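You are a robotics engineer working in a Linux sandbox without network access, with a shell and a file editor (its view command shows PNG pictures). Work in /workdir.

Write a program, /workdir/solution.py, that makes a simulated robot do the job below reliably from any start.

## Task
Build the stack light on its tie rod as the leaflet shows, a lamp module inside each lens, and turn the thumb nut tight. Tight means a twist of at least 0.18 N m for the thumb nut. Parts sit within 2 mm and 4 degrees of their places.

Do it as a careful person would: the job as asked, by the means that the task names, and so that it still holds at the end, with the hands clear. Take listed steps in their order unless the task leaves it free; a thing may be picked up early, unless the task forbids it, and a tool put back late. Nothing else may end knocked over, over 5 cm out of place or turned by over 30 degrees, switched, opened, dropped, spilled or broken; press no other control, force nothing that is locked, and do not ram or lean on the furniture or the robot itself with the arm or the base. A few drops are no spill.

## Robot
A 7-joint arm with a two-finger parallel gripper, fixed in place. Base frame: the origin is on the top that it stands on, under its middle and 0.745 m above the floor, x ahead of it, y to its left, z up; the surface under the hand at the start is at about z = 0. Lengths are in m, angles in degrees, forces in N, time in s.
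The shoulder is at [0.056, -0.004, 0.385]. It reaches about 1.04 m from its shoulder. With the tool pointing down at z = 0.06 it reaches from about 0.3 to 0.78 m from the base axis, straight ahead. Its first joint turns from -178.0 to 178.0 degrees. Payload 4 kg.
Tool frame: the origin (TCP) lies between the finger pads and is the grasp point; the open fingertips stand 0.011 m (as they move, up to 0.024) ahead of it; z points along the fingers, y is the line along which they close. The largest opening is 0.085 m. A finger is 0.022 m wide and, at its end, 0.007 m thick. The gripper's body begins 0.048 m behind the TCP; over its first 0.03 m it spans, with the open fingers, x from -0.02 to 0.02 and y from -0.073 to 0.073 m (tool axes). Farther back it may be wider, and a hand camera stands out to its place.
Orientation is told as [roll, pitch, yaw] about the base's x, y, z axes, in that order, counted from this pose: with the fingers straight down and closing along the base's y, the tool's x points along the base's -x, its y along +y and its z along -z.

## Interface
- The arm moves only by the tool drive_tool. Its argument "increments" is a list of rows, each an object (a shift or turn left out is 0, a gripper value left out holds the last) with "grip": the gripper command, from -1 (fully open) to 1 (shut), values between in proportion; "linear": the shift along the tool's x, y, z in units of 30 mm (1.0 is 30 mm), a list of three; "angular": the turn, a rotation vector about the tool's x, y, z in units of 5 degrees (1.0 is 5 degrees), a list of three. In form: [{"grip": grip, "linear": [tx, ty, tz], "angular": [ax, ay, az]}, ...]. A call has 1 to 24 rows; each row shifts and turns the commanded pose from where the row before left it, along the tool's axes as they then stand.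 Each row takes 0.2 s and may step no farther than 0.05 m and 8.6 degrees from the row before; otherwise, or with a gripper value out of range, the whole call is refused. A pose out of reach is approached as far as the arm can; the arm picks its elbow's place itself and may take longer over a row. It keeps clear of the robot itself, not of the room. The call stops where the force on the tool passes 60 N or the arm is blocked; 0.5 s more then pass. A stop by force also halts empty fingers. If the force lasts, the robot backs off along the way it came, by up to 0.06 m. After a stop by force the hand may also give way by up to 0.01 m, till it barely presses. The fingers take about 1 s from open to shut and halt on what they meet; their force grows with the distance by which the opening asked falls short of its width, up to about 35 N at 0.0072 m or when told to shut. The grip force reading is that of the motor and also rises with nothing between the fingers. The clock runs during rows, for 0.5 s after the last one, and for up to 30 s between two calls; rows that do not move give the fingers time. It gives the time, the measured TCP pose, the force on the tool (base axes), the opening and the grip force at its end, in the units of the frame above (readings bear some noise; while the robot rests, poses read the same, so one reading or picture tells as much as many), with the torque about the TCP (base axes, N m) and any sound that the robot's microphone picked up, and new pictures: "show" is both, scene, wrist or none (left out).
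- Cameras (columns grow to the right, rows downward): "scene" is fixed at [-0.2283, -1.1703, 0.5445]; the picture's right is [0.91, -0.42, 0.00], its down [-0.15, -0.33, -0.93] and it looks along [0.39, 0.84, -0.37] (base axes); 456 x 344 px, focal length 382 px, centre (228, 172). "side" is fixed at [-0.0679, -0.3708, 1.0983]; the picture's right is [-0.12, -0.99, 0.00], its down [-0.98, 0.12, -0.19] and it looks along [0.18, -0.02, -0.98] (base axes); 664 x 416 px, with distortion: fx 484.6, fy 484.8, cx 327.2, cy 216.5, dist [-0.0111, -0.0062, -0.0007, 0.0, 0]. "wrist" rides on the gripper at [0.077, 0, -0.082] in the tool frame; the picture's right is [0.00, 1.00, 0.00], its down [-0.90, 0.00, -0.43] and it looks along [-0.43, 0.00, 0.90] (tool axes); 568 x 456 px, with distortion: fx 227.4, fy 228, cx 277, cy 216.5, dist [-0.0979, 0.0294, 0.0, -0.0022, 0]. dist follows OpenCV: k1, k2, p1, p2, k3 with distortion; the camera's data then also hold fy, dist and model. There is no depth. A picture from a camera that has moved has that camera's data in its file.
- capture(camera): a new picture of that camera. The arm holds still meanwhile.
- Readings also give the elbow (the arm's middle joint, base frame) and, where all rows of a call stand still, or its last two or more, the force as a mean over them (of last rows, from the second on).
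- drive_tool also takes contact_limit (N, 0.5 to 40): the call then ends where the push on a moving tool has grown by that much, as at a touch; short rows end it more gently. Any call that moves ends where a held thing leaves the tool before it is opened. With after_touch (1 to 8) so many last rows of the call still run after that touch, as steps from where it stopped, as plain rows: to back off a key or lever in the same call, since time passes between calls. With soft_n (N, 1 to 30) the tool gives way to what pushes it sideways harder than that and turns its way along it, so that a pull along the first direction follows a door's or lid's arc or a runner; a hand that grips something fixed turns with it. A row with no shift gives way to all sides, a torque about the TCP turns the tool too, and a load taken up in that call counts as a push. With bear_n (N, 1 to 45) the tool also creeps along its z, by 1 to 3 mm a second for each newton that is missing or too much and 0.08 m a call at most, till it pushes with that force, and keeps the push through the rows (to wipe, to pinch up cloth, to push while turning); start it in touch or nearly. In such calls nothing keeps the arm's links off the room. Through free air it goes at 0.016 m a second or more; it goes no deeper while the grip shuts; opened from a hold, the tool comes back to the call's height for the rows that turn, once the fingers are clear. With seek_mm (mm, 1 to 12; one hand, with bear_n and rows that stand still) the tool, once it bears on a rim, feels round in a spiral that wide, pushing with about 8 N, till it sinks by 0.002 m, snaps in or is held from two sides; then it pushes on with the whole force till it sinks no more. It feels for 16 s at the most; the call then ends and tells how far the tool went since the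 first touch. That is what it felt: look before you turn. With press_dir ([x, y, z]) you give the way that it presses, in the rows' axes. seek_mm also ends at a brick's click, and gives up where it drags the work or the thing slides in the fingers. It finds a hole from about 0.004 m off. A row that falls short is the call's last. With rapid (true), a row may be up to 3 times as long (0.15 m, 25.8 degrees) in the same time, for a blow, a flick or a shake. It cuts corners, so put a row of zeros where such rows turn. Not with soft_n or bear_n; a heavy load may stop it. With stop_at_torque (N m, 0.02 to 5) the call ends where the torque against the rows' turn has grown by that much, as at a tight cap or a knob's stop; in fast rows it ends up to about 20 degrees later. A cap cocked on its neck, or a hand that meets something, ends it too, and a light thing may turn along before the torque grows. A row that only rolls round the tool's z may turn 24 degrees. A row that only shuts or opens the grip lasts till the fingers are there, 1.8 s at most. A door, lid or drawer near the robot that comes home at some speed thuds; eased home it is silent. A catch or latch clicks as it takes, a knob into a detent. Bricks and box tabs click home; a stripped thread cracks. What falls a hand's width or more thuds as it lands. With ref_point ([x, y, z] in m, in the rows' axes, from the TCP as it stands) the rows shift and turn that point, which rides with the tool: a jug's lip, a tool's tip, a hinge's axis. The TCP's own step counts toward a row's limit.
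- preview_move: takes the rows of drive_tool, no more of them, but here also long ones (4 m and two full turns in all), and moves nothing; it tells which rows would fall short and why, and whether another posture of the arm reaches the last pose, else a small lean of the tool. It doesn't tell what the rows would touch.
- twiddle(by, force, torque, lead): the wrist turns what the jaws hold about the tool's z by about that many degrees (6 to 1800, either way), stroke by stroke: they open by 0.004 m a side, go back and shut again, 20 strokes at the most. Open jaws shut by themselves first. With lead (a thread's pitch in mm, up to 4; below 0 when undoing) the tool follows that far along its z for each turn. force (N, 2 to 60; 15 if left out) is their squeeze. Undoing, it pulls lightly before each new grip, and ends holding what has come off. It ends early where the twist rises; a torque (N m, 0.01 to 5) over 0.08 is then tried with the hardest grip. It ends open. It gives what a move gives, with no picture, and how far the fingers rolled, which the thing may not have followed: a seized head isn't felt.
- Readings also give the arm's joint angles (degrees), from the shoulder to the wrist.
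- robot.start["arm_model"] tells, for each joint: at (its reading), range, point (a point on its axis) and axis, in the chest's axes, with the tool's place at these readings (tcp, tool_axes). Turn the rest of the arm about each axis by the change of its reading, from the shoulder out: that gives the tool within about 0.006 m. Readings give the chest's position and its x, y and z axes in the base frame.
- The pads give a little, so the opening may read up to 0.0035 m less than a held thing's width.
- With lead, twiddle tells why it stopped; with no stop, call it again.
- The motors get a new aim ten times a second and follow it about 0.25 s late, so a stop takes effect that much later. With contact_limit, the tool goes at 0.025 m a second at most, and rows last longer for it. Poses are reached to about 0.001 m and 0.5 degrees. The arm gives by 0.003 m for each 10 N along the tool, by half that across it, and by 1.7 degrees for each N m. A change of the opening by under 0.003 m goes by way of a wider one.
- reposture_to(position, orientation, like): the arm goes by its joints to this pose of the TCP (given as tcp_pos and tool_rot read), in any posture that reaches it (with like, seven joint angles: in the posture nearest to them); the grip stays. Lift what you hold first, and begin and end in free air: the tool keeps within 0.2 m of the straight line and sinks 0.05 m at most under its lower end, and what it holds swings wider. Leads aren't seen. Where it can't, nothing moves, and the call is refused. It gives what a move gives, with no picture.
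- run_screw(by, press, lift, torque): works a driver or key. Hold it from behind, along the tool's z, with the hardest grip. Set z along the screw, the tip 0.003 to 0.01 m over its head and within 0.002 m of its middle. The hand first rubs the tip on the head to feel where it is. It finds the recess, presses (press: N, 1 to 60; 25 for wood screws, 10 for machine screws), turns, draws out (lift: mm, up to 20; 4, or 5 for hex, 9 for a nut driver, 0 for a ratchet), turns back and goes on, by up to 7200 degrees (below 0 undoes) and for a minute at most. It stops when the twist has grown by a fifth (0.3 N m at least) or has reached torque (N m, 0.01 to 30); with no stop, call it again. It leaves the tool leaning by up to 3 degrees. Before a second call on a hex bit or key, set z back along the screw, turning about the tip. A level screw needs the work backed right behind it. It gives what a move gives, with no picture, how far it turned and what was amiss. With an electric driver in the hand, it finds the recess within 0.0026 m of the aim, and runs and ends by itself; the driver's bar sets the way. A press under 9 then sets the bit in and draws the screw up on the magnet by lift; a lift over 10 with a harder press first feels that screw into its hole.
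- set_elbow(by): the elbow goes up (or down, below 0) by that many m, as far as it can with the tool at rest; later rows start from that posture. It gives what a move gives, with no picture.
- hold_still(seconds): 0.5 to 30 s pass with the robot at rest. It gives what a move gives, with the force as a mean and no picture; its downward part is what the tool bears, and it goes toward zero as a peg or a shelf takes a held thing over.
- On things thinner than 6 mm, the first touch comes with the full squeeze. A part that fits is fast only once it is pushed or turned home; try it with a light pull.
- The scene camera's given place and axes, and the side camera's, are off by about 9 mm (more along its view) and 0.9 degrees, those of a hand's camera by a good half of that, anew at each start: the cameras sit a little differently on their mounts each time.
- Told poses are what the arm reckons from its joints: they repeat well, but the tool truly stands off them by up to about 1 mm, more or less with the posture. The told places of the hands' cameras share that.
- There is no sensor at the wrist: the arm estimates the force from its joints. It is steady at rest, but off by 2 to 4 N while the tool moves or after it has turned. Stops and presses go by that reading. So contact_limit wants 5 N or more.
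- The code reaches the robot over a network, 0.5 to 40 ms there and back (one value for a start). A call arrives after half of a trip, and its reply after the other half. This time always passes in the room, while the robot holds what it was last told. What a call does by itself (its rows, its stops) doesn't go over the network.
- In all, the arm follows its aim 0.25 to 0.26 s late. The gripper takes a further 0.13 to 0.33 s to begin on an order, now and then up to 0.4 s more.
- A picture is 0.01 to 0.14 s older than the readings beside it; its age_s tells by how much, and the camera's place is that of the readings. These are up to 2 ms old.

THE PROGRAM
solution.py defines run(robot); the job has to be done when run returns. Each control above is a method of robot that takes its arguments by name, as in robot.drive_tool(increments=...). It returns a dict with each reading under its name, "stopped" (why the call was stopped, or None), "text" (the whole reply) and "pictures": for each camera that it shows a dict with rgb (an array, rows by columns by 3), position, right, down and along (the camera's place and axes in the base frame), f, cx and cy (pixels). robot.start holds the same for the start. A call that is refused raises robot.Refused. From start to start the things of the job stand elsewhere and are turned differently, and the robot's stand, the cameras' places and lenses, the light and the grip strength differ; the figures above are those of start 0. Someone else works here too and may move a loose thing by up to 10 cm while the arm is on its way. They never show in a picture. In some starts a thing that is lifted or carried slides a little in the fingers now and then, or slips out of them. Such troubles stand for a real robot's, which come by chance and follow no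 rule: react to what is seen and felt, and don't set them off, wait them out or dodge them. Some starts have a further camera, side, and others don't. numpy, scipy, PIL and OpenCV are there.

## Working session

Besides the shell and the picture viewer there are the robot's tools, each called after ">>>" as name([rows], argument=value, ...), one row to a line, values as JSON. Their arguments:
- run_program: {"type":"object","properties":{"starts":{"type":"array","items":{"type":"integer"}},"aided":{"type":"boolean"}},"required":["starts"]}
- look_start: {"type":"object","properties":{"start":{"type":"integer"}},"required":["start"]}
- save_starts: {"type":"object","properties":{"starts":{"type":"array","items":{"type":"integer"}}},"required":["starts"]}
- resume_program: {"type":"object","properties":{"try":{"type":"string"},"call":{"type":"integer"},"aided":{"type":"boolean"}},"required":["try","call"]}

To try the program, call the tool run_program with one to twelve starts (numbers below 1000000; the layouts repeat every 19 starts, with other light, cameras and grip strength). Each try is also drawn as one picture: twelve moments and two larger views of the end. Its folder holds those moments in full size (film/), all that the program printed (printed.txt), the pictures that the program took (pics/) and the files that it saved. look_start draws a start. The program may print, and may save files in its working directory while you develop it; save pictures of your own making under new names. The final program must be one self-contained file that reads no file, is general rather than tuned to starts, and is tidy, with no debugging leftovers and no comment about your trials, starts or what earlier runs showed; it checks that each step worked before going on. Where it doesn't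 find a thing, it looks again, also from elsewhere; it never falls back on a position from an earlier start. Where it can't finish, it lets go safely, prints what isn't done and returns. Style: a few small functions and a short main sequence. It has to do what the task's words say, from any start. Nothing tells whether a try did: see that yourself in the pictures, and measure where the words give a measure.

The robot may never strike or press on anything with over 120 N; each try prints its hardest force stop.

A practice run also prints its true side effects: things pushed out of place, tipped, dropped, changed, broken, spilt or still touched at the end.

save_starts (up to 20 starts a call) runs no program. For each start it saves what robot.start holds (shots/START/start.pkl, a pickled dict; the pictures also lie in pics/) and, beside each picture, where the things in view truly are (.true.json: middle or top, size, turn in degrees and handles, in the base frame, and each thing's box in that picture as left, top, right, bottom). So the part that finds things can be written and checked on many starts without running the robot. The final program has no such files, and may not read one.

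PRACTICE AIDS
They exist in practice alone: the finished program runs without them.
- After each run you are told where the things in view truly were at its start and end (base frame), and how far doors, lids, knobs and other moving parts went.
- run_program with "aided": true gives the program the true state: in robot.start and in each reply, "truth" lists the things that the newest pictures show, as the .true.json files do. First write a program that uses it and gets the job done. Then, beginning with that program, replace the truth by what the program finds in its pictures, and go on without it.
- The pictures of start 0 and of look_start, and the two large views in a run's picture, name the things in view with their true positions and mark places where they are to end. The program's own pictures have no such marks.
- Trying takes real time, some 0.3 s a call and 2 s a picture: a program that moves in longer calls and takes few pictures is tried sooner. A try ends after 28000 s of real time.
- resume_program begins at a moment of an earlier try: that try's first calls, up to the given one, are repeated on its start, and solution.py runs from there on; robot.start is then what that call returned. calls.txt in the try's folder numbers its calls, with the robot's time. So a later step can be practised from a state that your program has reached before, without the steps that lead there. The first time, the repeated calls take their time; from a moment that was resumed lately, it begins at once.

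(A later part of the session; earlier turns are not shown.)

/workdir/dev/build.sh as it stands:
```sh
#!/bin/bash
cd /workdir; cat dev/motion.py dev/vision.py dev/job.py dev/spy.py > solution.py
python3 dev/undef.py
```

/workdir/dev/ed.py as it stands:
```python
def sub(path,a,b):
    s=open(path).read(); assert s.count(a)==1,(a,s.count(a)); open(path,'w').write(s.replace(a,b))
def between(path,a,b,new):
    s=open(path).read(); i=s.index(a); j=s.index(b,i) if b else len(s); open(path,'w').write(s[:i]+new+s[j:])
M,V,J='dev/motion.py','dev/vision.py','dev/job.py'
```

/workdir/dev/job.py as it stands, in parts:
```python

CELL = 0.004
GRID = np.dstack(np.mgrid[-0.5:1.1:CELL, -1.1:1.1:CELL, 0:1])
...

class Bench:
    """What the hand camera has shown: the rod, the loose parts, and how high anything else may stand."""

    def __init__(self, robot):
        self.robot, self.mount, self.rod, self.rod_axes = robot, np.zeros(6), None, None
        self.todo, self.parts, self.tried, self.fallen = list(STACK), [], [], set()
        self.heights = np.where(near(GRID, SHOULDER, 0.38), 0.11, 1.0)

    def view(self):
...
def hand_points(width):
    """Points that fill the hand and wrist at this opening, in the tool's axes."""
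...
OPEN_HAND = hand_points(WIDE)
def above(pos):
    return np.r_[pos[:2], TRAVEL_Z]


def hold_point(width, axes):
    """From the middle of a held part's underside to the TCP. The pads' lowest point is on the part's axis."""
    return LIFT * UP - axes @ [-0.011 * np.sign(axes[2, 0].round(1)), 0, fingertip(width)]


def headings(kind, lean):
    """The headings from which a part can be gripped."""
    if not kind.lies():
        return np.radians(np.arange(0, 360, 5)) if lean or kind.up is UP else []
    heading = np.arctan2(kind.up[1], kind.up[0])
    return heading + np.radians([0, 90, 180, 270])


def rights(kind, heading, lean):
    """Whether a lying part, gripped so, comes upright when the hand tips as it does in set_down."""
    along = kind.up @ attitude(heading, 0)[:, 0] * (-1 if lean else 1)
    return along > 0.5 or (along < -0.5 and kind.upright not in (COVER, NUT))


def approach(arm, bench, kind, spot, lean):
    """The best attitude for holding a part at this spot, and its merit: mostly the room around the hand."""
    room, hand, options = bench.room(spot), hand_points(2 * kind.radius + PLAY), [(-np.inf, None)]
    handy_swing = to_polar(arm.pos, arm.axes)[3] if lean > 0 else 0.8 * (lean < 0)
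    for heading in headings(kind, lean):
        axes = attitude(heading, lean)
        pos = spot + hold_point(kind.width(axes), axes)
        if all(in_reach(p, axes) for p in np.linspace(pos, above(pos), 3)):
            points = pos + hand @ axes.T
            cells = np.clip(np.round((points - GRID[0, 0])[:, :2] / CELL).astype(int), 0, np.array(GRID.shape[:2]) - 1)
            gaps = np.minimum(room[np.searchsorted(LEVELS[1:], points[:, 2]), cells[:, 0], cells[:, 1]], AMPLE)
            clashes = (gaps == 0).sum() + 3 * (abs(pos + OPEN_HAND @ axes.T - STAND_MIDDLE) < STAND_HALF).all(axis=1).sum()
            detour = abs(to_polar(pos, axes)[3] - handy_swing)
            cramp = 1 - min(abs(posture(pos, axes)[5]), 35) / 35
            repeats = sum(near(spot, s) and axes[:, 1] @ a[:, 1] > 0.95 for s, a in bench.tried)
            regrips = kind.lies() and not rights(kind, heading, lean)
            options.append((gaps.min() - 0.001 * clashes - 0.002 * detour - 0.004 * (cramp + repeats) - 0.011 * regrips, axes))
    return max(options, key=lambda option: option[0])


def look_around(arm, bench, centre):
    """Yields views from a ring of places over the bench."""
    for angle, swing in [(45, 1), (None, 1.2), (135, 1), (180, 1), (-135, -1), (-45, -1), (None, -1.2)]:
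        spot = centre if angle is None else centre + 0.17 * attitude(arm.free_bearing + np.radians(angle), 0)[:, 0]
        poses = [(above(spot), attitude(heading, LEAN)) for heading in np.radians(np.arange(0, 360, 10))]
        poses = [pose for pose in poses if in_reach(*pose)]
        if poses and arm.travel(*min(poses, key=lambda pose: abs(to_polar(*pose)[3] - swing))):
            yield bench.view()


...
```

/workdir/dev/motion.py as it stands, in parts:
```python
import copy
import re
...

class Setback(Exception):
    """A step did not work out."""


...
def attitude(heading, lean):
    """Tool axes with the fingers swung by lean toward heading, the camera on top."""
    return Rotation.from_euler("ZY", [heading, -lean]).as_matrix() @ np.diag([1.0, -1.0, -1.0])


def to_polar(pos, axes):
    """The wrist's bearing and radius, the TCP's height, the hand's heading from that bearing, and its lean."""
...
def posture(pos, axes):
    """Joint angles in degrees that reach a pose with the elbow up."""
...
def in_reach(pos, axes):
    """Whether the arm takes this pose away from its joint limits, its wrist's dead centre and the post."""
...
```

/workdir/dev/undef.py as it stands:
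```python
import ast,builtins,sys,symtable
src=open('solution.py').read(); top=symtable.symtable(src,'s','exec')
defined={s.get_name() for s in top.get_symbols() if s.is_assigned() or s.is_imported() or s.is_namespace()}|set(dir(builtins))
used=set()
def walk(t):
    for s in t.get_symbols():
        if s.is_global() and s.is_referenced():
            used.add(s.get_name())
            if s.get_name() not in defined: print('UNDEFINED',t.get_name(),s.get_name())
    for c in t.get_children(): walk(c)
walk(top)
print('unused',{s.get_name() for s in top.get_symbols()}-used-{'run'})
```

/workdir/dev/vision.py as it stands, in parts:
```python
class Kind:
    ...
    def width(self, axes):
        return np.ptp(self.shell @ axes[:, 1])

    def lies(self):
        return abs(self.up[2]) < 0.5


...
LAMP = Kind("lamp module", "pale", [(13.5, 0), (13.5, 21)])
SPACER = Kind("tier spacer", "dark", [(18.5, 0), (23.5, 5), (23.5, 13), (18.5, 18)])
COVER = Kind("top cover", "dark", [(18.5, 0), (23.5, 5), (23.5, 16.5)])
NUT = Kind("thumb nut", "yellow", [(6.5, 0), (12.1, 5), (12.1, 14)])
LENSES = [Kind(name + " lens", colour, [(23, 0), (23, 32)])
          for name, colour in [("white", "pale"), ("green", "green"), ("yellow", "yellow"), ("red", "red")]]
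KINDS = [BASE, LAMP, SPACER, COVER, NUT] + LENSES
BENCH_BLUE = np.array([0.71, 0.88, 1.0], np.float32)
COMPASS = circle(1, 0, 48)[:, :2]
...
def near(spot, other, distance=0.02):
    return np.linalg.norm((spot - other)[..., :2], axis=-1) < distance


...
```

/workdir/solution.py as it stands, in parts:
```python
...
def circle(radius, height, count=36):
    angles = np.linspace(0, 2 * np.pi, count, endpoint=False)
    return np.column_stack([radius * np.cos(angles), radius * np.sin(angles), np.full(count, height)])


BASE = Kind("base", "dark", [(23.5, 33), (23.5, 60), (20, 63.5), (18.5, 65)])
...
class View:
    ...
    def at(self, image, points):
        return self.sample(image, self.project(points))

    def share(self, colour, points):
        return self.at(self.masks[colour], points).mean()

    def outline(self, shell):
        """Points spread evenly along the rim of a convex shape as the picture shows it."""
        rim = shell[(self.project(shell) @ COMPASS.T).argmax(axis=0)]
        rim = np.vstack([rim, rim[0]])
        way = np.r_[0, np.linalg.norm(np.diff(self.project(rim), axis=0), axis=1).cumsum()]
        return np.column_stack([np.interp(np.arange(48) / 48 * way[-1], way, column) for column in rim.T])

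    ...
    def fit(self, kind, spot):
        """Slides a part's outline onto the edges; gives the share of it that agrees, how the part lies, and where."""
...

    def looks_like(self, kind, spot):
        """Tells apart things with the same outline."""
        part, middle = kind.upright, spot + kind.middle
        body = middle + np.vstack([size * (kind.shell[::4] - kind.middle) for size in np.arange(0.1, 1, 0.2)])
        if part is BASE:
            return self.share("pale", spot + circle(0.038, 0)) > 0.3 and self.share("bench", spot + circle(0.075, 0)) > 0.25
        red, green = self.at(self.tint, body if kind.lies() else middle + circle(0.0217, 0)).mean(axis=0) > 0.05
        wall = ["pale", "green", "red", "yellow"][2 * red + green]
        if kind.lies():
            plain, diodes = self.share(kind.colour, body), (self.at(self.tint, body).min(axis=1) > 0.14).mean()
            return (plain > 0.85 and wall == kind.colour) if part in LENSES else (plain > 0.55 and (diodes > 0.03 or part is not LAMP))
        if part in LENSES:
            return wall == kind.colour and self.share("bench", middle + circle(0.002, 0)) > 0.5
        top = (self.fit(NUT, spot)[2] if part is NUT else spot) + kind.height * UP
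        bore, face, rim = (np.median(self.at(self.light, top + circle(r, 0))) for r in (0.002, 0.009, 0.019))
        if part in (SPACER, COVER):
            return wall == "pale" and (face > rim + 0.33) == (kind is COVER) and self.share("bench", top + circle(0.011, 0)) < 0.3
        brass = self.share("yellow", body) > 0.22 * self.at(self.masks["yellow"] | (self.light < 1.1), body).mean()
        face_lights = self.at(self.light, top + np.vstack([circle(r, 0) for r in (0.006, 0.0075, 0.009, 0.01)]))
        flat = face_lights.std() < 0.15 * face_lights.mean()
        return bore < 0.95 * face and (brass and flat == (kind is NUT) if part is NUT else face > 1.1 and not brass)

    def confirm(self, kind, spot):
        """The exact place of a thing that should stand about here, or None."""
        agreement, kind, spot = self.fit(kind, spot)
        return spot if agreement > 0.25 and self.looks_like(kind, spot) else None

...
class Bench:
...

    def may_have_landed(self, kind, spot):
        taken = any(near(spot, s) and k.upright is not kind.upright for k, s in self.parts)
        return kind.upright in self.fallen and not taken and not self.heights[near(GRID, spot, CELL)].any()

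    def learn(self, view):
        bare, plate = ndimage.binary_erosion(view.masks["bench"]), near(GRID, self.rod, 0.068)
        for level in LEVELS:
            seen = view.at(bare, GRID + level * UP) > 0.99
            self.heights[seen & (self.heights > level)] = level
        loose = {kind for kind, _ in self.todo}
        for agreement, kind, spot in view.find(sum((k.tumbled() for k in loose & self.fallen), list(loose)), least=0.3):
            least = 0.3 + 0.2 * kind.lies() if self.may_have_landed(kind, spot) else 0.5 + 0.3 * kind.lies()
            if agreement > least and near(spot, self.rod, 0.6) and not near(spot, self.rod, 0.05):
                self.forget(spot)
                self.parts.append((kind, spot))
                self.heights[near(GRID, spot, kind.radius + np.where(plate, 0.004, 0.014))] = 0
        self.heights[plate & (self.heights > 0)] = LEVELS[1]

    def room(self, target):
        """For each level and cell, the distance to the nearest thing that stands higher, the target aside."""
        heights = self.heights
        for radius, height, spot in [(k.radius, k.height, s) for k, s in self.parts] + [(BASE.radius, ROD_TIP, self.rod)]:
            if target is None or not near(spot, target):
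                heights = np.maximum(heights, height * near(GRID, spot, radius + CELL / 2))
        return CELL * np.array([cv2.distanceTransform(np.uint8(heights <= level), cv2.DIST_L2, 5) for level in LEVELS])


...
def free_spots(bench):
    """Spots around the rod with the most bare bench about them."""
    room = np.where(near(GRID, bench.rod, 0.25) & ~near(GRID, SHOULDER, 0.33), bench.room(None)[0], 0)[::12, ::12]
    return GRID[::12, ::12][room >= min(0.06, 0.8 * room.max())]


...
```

View /workdir/pics/a.png

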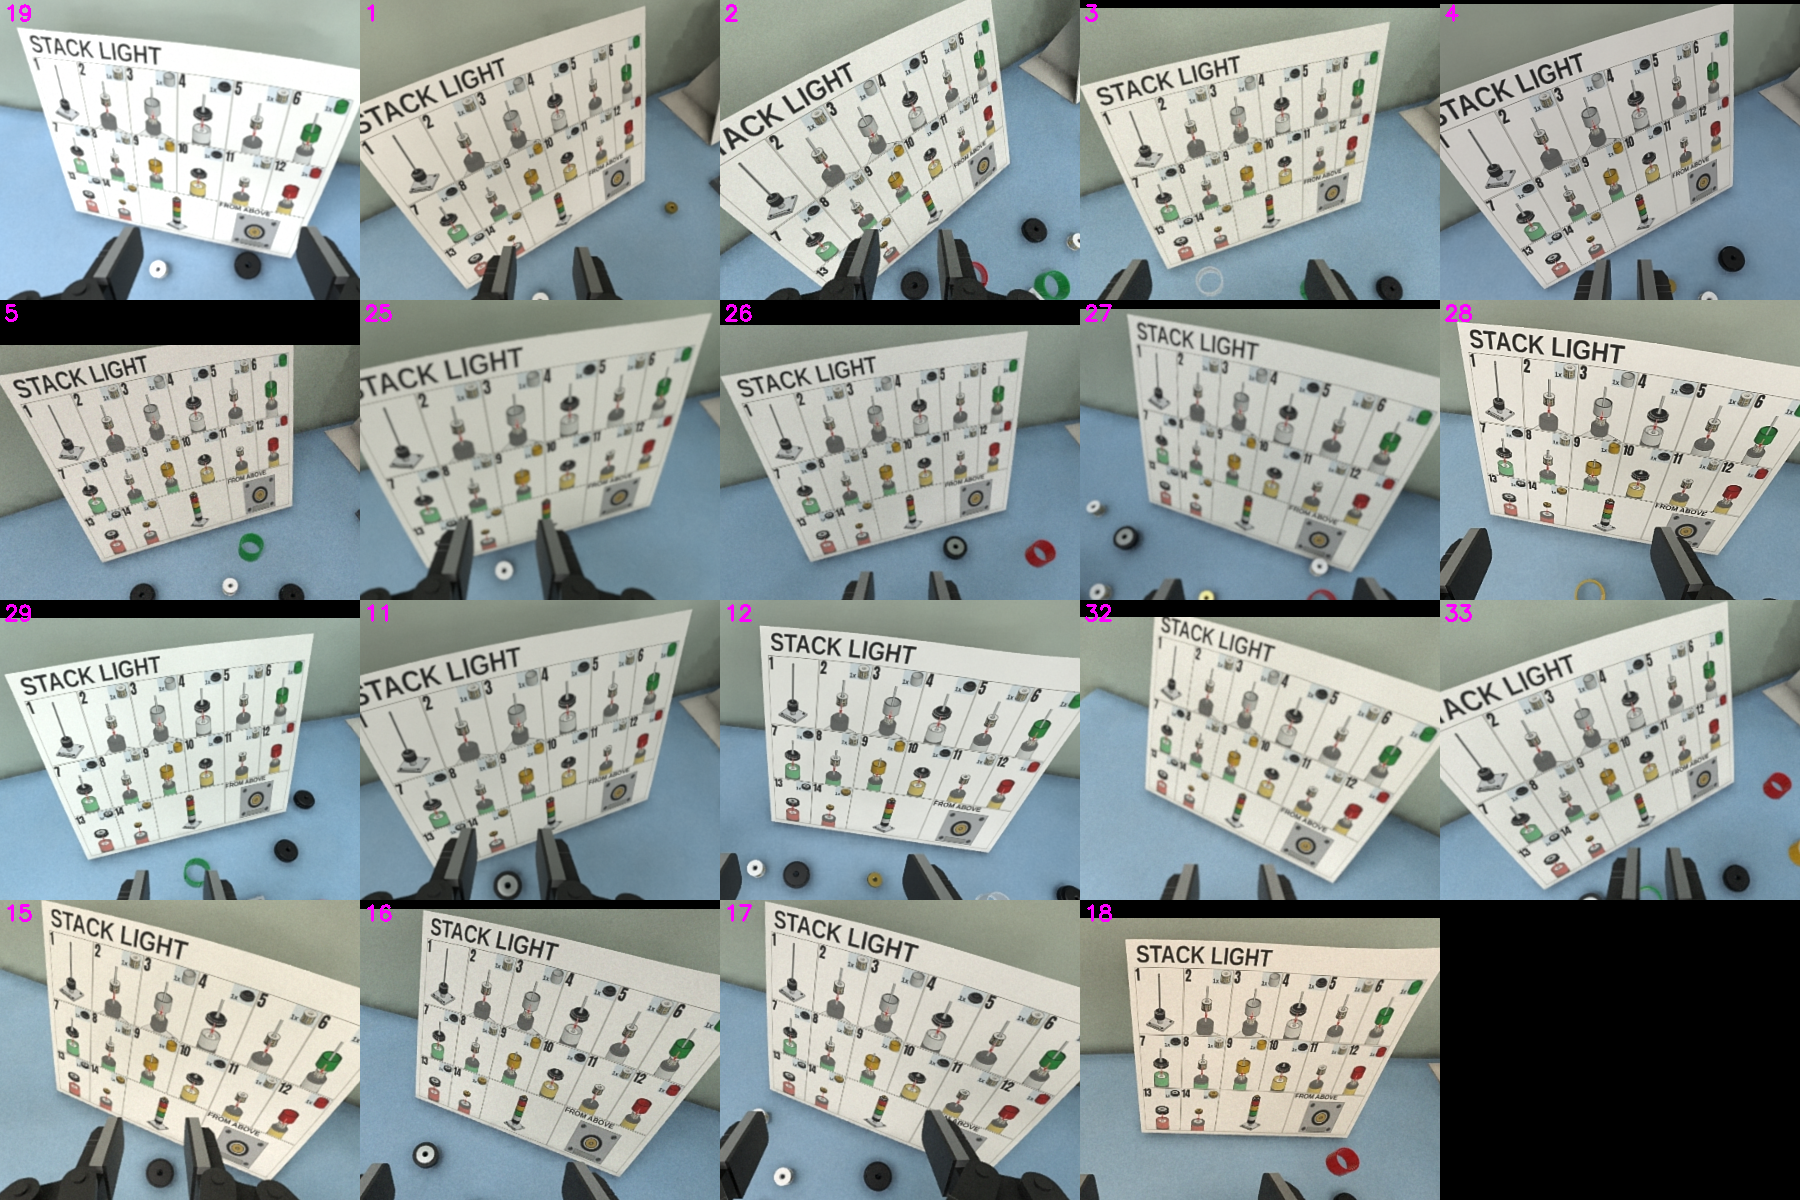

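```bash
cd /workdir && grep -H "STOP" runs/03[3-7]*/printed.txt | grep -v "left the tool\|contact_limit\|tighten t\|seek t" | grep -P "blocked|body|reach" | sed 's/printed.txt://; s/attempt.//g; s/assemble.slide_on.//; s/F\[[^]]*\]//; s/; the commanded.*//' | cut -c6-260 | head -40; grep -h REFUSED runs/036*/printed.txt | sed 's/.*REFUSED//' | sort | uniq -c
```

```text
033_start17/#2 survey/find_base/sweep t3.7 p[155.7 396.8 444.0]  o85.2 g0 q[76 13 -1 84 0 82 69] STOP {'stops so far': '2', 'stopped in row 6': "the arm was blocked (arm near the robot's body)
033_start17/#30 survey/look_around/travel/sweep t40.6 p[287.1 460.3 300.2]  o85.2 g0 q[76 20 2 133 -42 -26 23] STOP {'stops so far': '3', 'stopped in row 6': "the arm was blocked (arm near the robot's body)
034_start17/#2 survey/find_base/sweep t2.7 p[161.6 419.6 441.2]  o85.2 g0 q[79 17 4 80 -2 84 93] STOP {'stops so far': '2', 'stopped in row 1': "the arm was blocked (arm near the robot's body)
036_start17/#2 survey/find_base/sweep t2.7 p[161.6 419.6 441.2]  o85.2 g0 q[79 17 4 80 -2 84 93] STOP {'stops so far': '2', 'stopped in row 1': "the arm was blocked (arm near the robot's body)
037_start17/#2 survey/find_base/sweep t2.7 p[161.0 420.5 440.8]  o85.2 g0 q[79 17 4 80 -2 83 94] STOP {'stops so far': '2', 'stopped in row 1': "the arm was blocked (arm near the robot's body)
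037_start17/#128 go_over/travel/sweep t246.1 p[245.5 462.0 299.3]  o45.6 g43 q[89 26 -6 121 -97 -48 44] STOP {'stops so far': '3', 'stopped in row 10': "the arm was blocked (arm near the robot's body)
037_start17/#479 fetch/pick/choose/look_around/travel/sweep t869.1 p[300.1 444.1 300.8]  o85.2 g0 q[76 20 1 133 -52 -29 28] STOP {'stops so far': '4', 'stopped in row 7': "the arm was blocked (arm near the robot's body)
037_start17/#722 fetch/pick/choose/look_around/travel/sweep t1201.7 p[306.6 426.4 299.6]  o85.2 g0 q[78 20 1 134 -61 -32 30] STOP {'stops so far': '5', 'stopped in row 1': "the arm was blocked (arm near the robot's body)
     70  it found no way there; nothing moved
```

```bash
cd /workdir && python3 - <<'E'
import glob,re,collections
import numpy as np
ref=[];ok=[]
for run in glob.glob('runs/03[3-7]*'):
    last=None
    for l in open(run+'/printed.txt'):
        m=re.search(r' q\[([^\]]*)\]',l)
        if m:
            last=np.array(m.group(1).split(),int)
            if 'reposture' in l: ok.append((int(run.split('start')[1]),*last))
        elif 'REFUSED' in l and last is not None and 'find_base' not in l: ref.append((int(run.split('start')[1]),*last))
ref=np.array(ref);ok=np.array(ok); print(collections.Counter(ref[:,0].tolist()))
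for j2 in range(0,90,8):
    print('%3d'%j2,' '.join('%3d/%-3d'%(((ref[:,1]//5*5==j1)&(ref[:,2]//8*8==j2)).sum(),((ok[:,1]//5*5==j1)&(ok[:,2]//8*8==j2)).sum()) for j1 in range(60,105,5)))
print(ref[ref[:,1]<60][:20])
E
```

```text
Counter({17: 82, 7: 28, 8: 18, 20: 18, 26: 15, 23: 8, 34: 4, 4: 4, 1: 3, 15: 3, 27: 1})
  0   0/13    0/9     0/7     0/2     0/1     0/1     0/0     0/0     0/0  
  8   0/0     0/0     0/6     0/1     0/0     0/0     0/0     0/0     0/0  
 16   1/140   0/108   6/38   23/102  10/51    8/10    0/1     0/0     0/0  
 24   0/43    1/45   11/17    7/36   44/25   59/40   13/12    0/75    0/0  
 32   0/10    0/4     0/24    0/6     0/1     0/4     0/17    0/16    0/0  
 40   0/0     0/0     0/0     0/1     0/8     0/3     0/20    0/9     0/0  
 48   0/1     0/5     0/0     0/1     0/2     0/4     0/7     0/0     0/0  
 56   0/0     0/0     0/5     0/20    0/3     0/0     0/7     0/0     0/0  
 64   0/0     0/0     0/0     0/0     0/0     0/6     0/8     0/0     0/0  
 72   0/0     0/0     0/0     0/0     0/0     0/0     0/0     0/0     0/0  
 80   0/0     0/0     0/0     0/0     0/0     0/0     0/0     0/0     0/0  
 88   0/0     0/0     0/0     0/0     0/0     0/0     0/0     0/0     0/0  
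[[   8   38   34  -59  132 -112  -87   17]]
```

View /workdir/runs/036_start17/film.png

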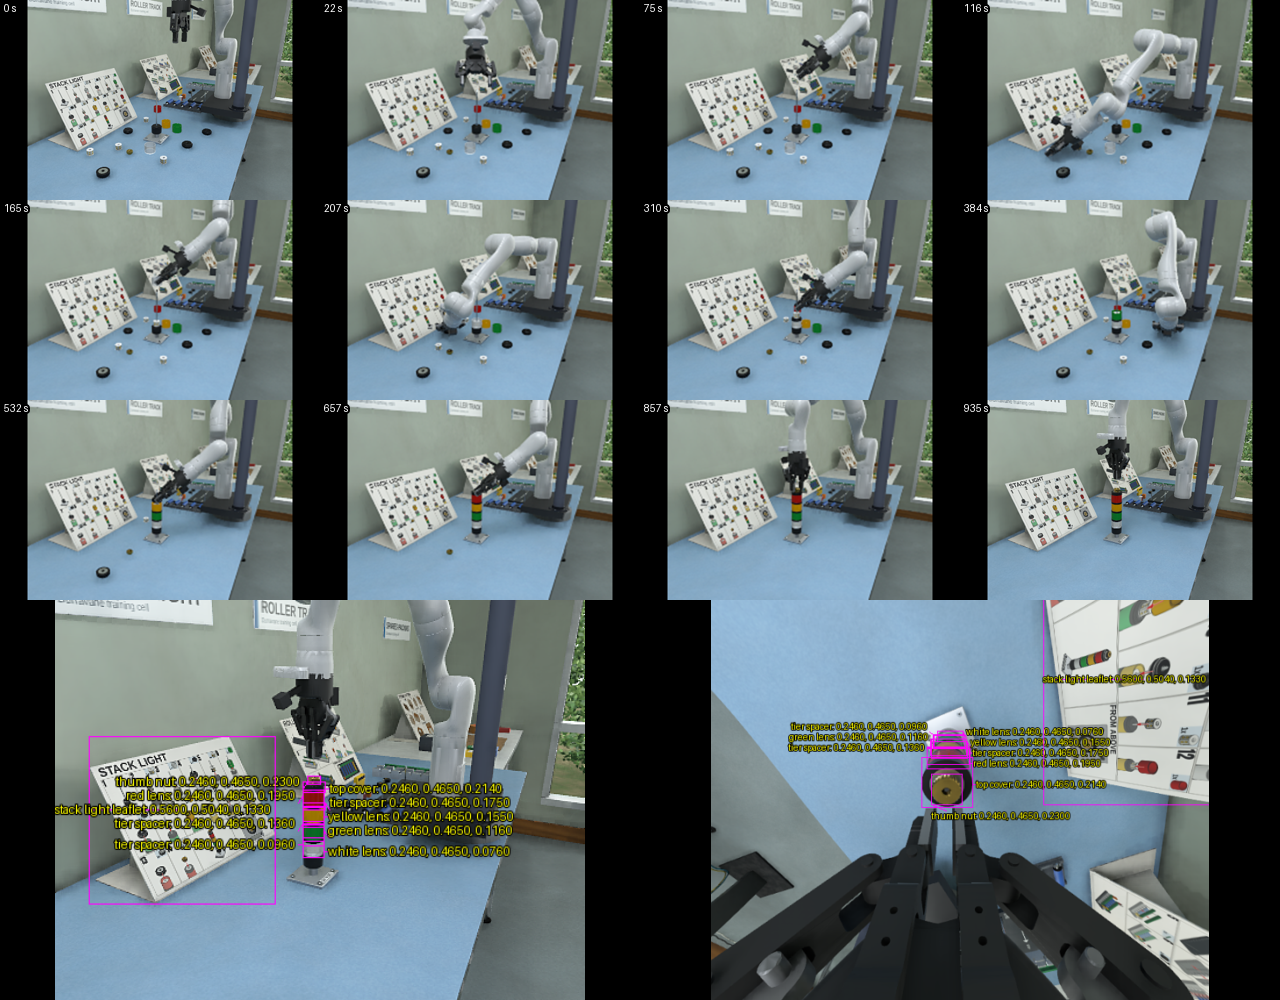

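```bash
cd /workdir && python3 - <<'E'
exec(open('dev/ed.py').read())
between(J,'def approach','def look_around','''def clearance(room, hand, pos, axes):
    """The least gap between the hand and the things around it, less a toll for each point that clashes."""
    points = pos + hand @ axes.T
    cells = np.clip(np.round((points - GRID[0, 0])[:, :2] / CELL).astype(int), 0, np.array(GRID.shape[:2]) - 1)
    gaps = np.minimum(room[np.searchsorted(LEVELS[1:], points[:, 2]), cells[:, 0], cells[:, 1]], AMPLE)
    in_stand = (abs(pos + OPEN_HAND @ axes.T - STAND_MIDDLE) < STAND_HALF).all(axis=1)
    return gaps.min() - 0.001 * (gaps == 0).sum() - 0.003 * in_stand.sum()


def cramp(pos, axes):
    """How awkward a pose is: the wrist nearly straight, or the elbow high on the side of the robot's post."""
    bearing, stoop = posture(above(pos), axes)[:2]
    return 1 - min(abs(posture(pos, axes)[5]), 35) / 35 + (bearing > 65 and stoop < 33)


def approach(arm, bench, kind, spot, lean):
    """The merit of the best attitude for holding a part at this spot, and that attitude."""
    room, hand, options = bench.room(spot), hand_points(2 * kind.radius + PLAY), [(-np.inf, None)]
    handy_swing = to_polar(arm.pos, arm.axes)[3] if lean > 0 else 0.8 * (lean < 0)
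    for heading in headings(kind, lean):
        axes = attitude(heading, lean)
        pos = spot + hold_point(kind.width(axes), axes)
        if all(in_reach(p, axes) for p in np.linspace(pos, above(pos), 3)):
            detour = abs(to_polar(pos, axes)[3] - handy_swing)
            repeats = sum(near(spot, s) and axes[:, 1] @ a[:, 1] > 0.95 for s, a in bench.tried)
            regrips = kind.lies() and not rights(kind, heading, lean)
            toll = 0.002 * detour + 0.004 * (cramp(pos, axes) + repeats) + 0.011 * regrips
            options.append((clearance(room, hand, pos, axes) - toll, axes))
    return max(options, key=lambda option: option[0])


''')
between(M,'import copy','class Setback','''"""Builds the stack light on its tie rod and turns the thumb nut tight.

The hand camera maps the bench. Each part is gripped with the hand leaning, so that the rod passes the palm,
lowered over the rod by feel, and checked with a press of the fingertips. Lengths are in metres.
"""
import copy
import re

import cv2
import numpy as np
from scipy import ndimage
from scipy.optimize import least_squares
from scipy.spatial.transform import Rotation

# ---- The arm

UP = np.array([0.0, 0.0, 1.0])
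TOOL_DOWN = np.diag([-1.0, 1.0, -1.0])
SHOULDER = np.array([0.06, 0.0, 0.385])
UPPER_ARM, FOREARM, HAND = 0.4208, 0.3143, 0.3095
STAND_MIDDLE, STAND_HALF = [-0.01, 0.045, 0], [0.135, 0.17, 0.1]  # the box around the robot's own stand
POST = np.array([-0.09, 0.17])  # the upright on that stand
WIDE = 0.085  # the largest opening
PLAY = 0.014  # how much wider than a part the fingers open
SQUEEZE = 0.008  # how much narrower than a part they are told to shut
LEAN, BACK_LEAN = np.radians([50, -40])
TRAVEL_Z = 0.30


''')
s=open(V).read(); open(V,'w').write('\n\n# ---- The parts, and how they look\n'+s[1:])
between(J,'CELL = 0.004','class Bench','''# ---- The bench, and where the hand fits

CELL = 0.004
GRID = np.dstack(np.mgrid[-0.5:1.1:CELL, -1.1:1.1:CELL, 0:1])
LEVELS = np.array([0, 0.01, 0.023, 0.036, 0.055, 0.08, 0.11, 0.15, 0.2, 0.25, 0.3])
AMPLE, HOPELESS = 0.012, -0.15  # the clearance that is enough, and the merit under which no grip is tried
LIFT = 0.0025  # how far the pads stay above a held part's underside


''')
sub(V,'BENCH_BLUE = np','''
# The leaflet's steps, bottom up: each part and the height of its underside. The nut begins at the top of its thread.
STACK = [(kind, seat + 0.04 * tier) for tier, lens in enumerate(LENSES)
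         for kind, seat in [(LAMP, 0.065), (lens, 0.06), (SPACER if tier < 3 else COVER, 0.087)]] + [(NUT, 0.229)]
ROD_TIP, NUT_DOWN = 0.234, 0.223
PROUD = 0.0025  # how much too high a seated part may feel
TIGHT = 0.18  # N m

BENCH_BLUE = np''')
sub(J,'def look_around','# ---- The job\n\ndef look_around')
E
cat > dev/final.sh <<'E'
#!/bin/bash
cd /workdir; cat dev/motion.py dev/vision.py dev/job.py | grep -v '#DEV$' | python3 -c "import sys,re; sys.stdout.write(re.sub(r'\n{4,}','\n\n\n',sys.stdin.read()))" > solution.py
python3 dev/undef.py
E
chmod +x dev/final.sh; dev/final.sh; awk 'length>120{print FILENAME":"FNR": "$0}' dev/motion.py dev/vision.py dev/job.py | grep -v '#DEV'; wc -l solution.py
```

```text
unused set()
dev/motion.py:75:     return ((joints < [150, 110, 1, 138, 177, 110, 172]).all() and joints[3] > 25 and (joints[5] > 14 or axes[2, 0] < 0.1)
dev/motion.py:123:         """Bears down and feels round until the held part sinks, then straightens the hand about that point of the tool."""
dev/vision.py:168:             return self.share("pale", spot + circle(0.038, 0)) > 0.3 and self.share("bench", spot + circle(0.075, 0)) > 0.25
dev/vision.py:173:             return (plain > 0.85 and wall == kind.colour) if part in LENSES else (plain > 0.55 and (diodes > 0.03 or part is not LAMP))
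dev/vision.py:179:             return wall == "pale" and (face > rim + 0.33) == (kind is COVER) and self.share("bench", top + circle(0.011, 0)) < 0.3
dev/job.py:51:         for radius, height, spot in [(k.radius, k.height, s) for k, s in self.parts] + [(BASE.radius, ROD_TIP, self.rod)]:
dev/job.py:248:     _, axes, spot = max([(*approach(arm, bench, kind.upright, spot, lean), spot) for spot in free_spots(bench)], key=lambda o: o[0])
dev/job.py:252:     pos = spot - np.r_[(load @ axes.T).mean(axis=0)[:2], (np.vstack([load, hand_points(width)]) @ axes[2]).min() - 0.001]
dev/job.py:327:     """Runs the nut down and tells whether it came tight. Its last turn, in the hardest grip, is longer if the pads slipped."""
791 solution.py
```

```bash
cd /workdir && python3 - <<'E'
exec(open('dev/ed.py').read())
between(V,'    def looks_like','    def confirm','''    def wall_colour(self, points):
        red, green = self.at(self.tint, points).mean(axis=0) > 0.05
        return ["pale", "green", "red", "yellow"][2 * red + green]

    def side_matches(self, kind, body):
        """A lying part is mostly of its own colour, and a lamp module shows its diodes."""
        plain = self.share(kind.colour, body)
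        if kind.upright in LENSES:
            return plain > 0.85 and self.wall_colour(body) == kind.colour
        diodes = (self.at(self.tint, body).min(axis=1) > 0.14).mean()
        return plain > 0.55 and (diodes > 0.03 or kind.upright is not LAMP)

    def top_matches(self, kind, spot, body):
        """A lens is hollow, the cover has a pale disc, a lamp module has a bore, and the nut is brass and flat."""
        part, middle = kind.upright, spot + kind.middle
        wall = self.wall_colour(middle + circle(0.0217, 0))
        if part in LENSES:
            return wall == kind.colour and self.share("bench", middle + circle(0.002, 0)) > 0.5
        top = (self.fit(NUT, spot)[2] if part is NUT else spot) + kind.height * UP
        bore, face, rim = (np.median(self.at(self.light, top + circle(r, 0))) for r in (0.002, 0.009, 0.019))
        if part in (SPACER, COVER):
            solid = self.share("bench", top + circle(0.011, 0)) < 0.3
            return solid and wall == "pale" and (face > rim + 0.33) == (kind is COVER)
        brass = self.share("yellow", body) > 0.22 * self.at(self.masks["yellow"] | (self.light < 1.1), body).mean()
        face_lights = self.at(self.light, top + np.vstack([circle(r, 0) for r in (0.006, 0.0075, 0.009, 0.01)]))
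        flat = face_lights.std() < 0.15 * face_lights.mean()
        return bore < 0.95 * face and (brass and flat == (kind is NUT) if part is NUT else face > 1.1 and not brass)

    def looks_like(self, kind, spot):
        """Tells apart things with the same outline."""
        if kind is BASE:
            plate, surround = spot + circle(0.038, 0), spot + circle(0.075, 0)
            return self.share("pale", plate) > 0.3 and self.share("bench", surround) > 0.25
        spokes = kind.shell[::4] - kind.middle
        body = spot + kind.middle + np.vstack([size * spokes for size in np.arange(0.1, 1, 0.2)])
        return self.side_matches(kind, body) if kind.lies() else self.top_matches(kind, spot, body)

''')
sub(M,'''    return ((joints < [150, 110, 1, 138, 177, 110, 172]).all() and joints[3] > 25 and (joints[5] > 14 or axes[2, 0] < 0.1)
            and np.linalg.norm(links[:, :2] - POST, axis=1).min() > 0.125)''','''    within_limits = (joints < [150, 110, 1, 138, 177, 110, 172]).all() and joints[3] > 25
    wrist_bent = joints[5] > 14 or axes[2, 0] < 0.1
    return within_limits and wrist_bent and np.linalg.norm(links[:, :2] - POST, axis=1).min() > 0.125''')
sub(M,"then straightens the hand about that point of the tool.","then straightens the hand about point.")
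sub(J,'''        heights = self.heights
        for radius, height, spot in [(k.radius, k.height, s) for k, s in self.parts] + [(BASE.radius, ROD_TIP, self.rod)]:''','''        heights, rod = self.heights, (BASE.radius, ROD_TIP, self.rod)
        for radius, height, spot in [(k.radius, k.height, s) for k, s in self.parts] + [rod]:''')
sub(J,'''    _, axes, spot = max([(*approach(arm, bench, kind.upright, spot, lean), spot) for spot in free_spots(bench)], key=lambda o: o[0])
''','''    options = [(*approach(arm, bench, kind.upright, spot, lean), spot) for spot in free_spots(bench)]
    _, axes, spot = max(options, key=lambda option: option[0])
''')
sub(J,'''    pos = spot - np.r_[(load @ axes.T).mean(axis=0)[:2], (np.vstack([load, hand_points(width)]) @ axes[2]).min() - 0.001]
''','''    lowest = (np.vstack([load, hand_points(width)]) @ axes[2]).min()
    pos = spot - np.r_[(load @ axes.T).mean(axis=0)[:2], lowest - 0.001]
''')
sub(J,'''"""Runs the nut down and tells whether it came tight. Its last turn, in the hardest grip, is longer if the pads slipped."""''','''"""Runs the nut down, nips it up in the hardest grip, and tells whether it came tight on the cover."""''')
sub(J,'''    def learn(self, view):
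''','''    def learn(self, view):
        """Takes in a view: where it shows bare bench nothing stands in the way, and its parts go on the list."""
''')
sub(J,'''    def may_have_landed(self, kind, spot):
''','''    def may_have_landed(self, kind, spot):
        """Whether such a part has been lost from the fingers and this spot was bare before."""
''')
E
dev/final.sh; awk 'length>120' solution.py; sed -n '/^# ---- The bench/,$p' solution.py | sed -n '1,60p'
```

```text
unused set()
# ---- The bench, and where the hand fits

CELL = 0.004
GRID = np.dstack(np.mgrid[-0.5:1.1:CELL, -1.1:1.1:CELL, 0:1])
LEVELS = np.array([0, 0.01, 0.023, 0.036, 0.055, 0.08, 0.11, 0.15, 0.2, 0.25, 0.3])
AMPLE, HOPELESS = 0.012, -0.15  # the clearance that is enough, and the merit under which no grip is tried
LIFT = 0.0025  # how far the pads stay above a held part's underside


class Bench:
    """What the hand camera has shown: the rod, the loose parts, and how high anything else may stand."""

    def __init__(self, robot):
        self.robot, self.mount, self.rod, self.rod_axes = robot, np.zeros(6), None, None
        self.todo, self.parts, self.tried, self.fallen = list(STACK), [], [], set()
        self.heights = np.where(near(GRID, SHOULDER, 0.38), 0.11, 1.0)

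    def view(self):
        return View(self.robot.capture(camera="wrist")["pictures"]["wrist"], self.mount)

    def axes_for(self, kind):
        """The hand's attitude at the rod: upright for the nut, else leaning so that the rod passes the palm."""
        return attitude(np.arctan2(*(self.rod - SHOULDER)[1::-1]), 0) if kind is NUT else self.rod_axes

    def forget(self, spot):
        self.parts = [part for part in self.parts if not near(part[1], spot)]

    def may_have_landed(self, kind, spot):
        """Whether such a part has been lost from the fingers and this spot was bare before."""
        taken = any(near(spot, s) and k.upright is not kind.upright for k, s in self.parts)
        return kind.upright in self.fallen and not taken and not self.heights[near(GRID, spot, CELL)].any()

    def learn(self, view):
        """Takes in a view: where it shows bare bench nothing stands in the way, and its parts go on the list."""
        bare, plate = ndimage.binary_erosion(view.masks["bench"]), near(GRID, self.rod, 0.068)
        for level in LEVELS:
            seen = view.at(bare, GRID + level * UP) > 0.99
            self.heights[seen & (self.heights > level)] = level
        loose = {kind for kind, _ in self.todo}
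        for agreement, kind, spot in view.find(sum((k.tumbled() for k in loose & self.fallen), list(loose)), least=0.3):
            least = 0.3 + 0.2 * kind.lies() if self.may_have_landed(kind, spot) else 0.5 + 0.3 * kind.lies()
            if agreement > least and near(spot, self.rod, 0.6) and not near(spot, self.rod, 0.05):
                self.forget(spot)
                self.parts.append((kind, spot))
                self.heights[near(GRID, spot, kind.radius + np.where(plate, 0.004, 0.014))] = 0
        self.heights[plate & (self.heights > 0)] = LEVELS[1]

    def room(self, target):
        """For each level and cell, the distance to the nearest thing that stands higher, the target aside."""
        heights, rod = self.heights, (BASE.radius, ROD_TIP, self.rod)
        for radius, height, spot in [(k.radius, k.height, s) for k, s in self.parts] + [rod]:
            if target is None or not near(spot, target):
                heights = np.maximum(heights, height * near(GRID, spot, radius + CELL / 2))
        return CELL * np.array([cv2.distanceTransform(np.uint8(heights <= level), cv2.DIST_L2, 5) for level in LEVELS])


def hand_points(width):
    """Points that fill the hand and wrist at this opening, in the tool's axes."""
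    boxes = [(-0.011, 0.011, width / 2 + 0.008, 0.006, 0.022), (-0.011, 0.011, width / 2 + 0.015, -0.024, 0.006),
             (-0.014, 0.014, width / 2 + 0.034, -0.048, -0.024),
```

```bash
cd /workdir; dev/build.sh; python3 -c "import solution"
```

```text
unused set()
```

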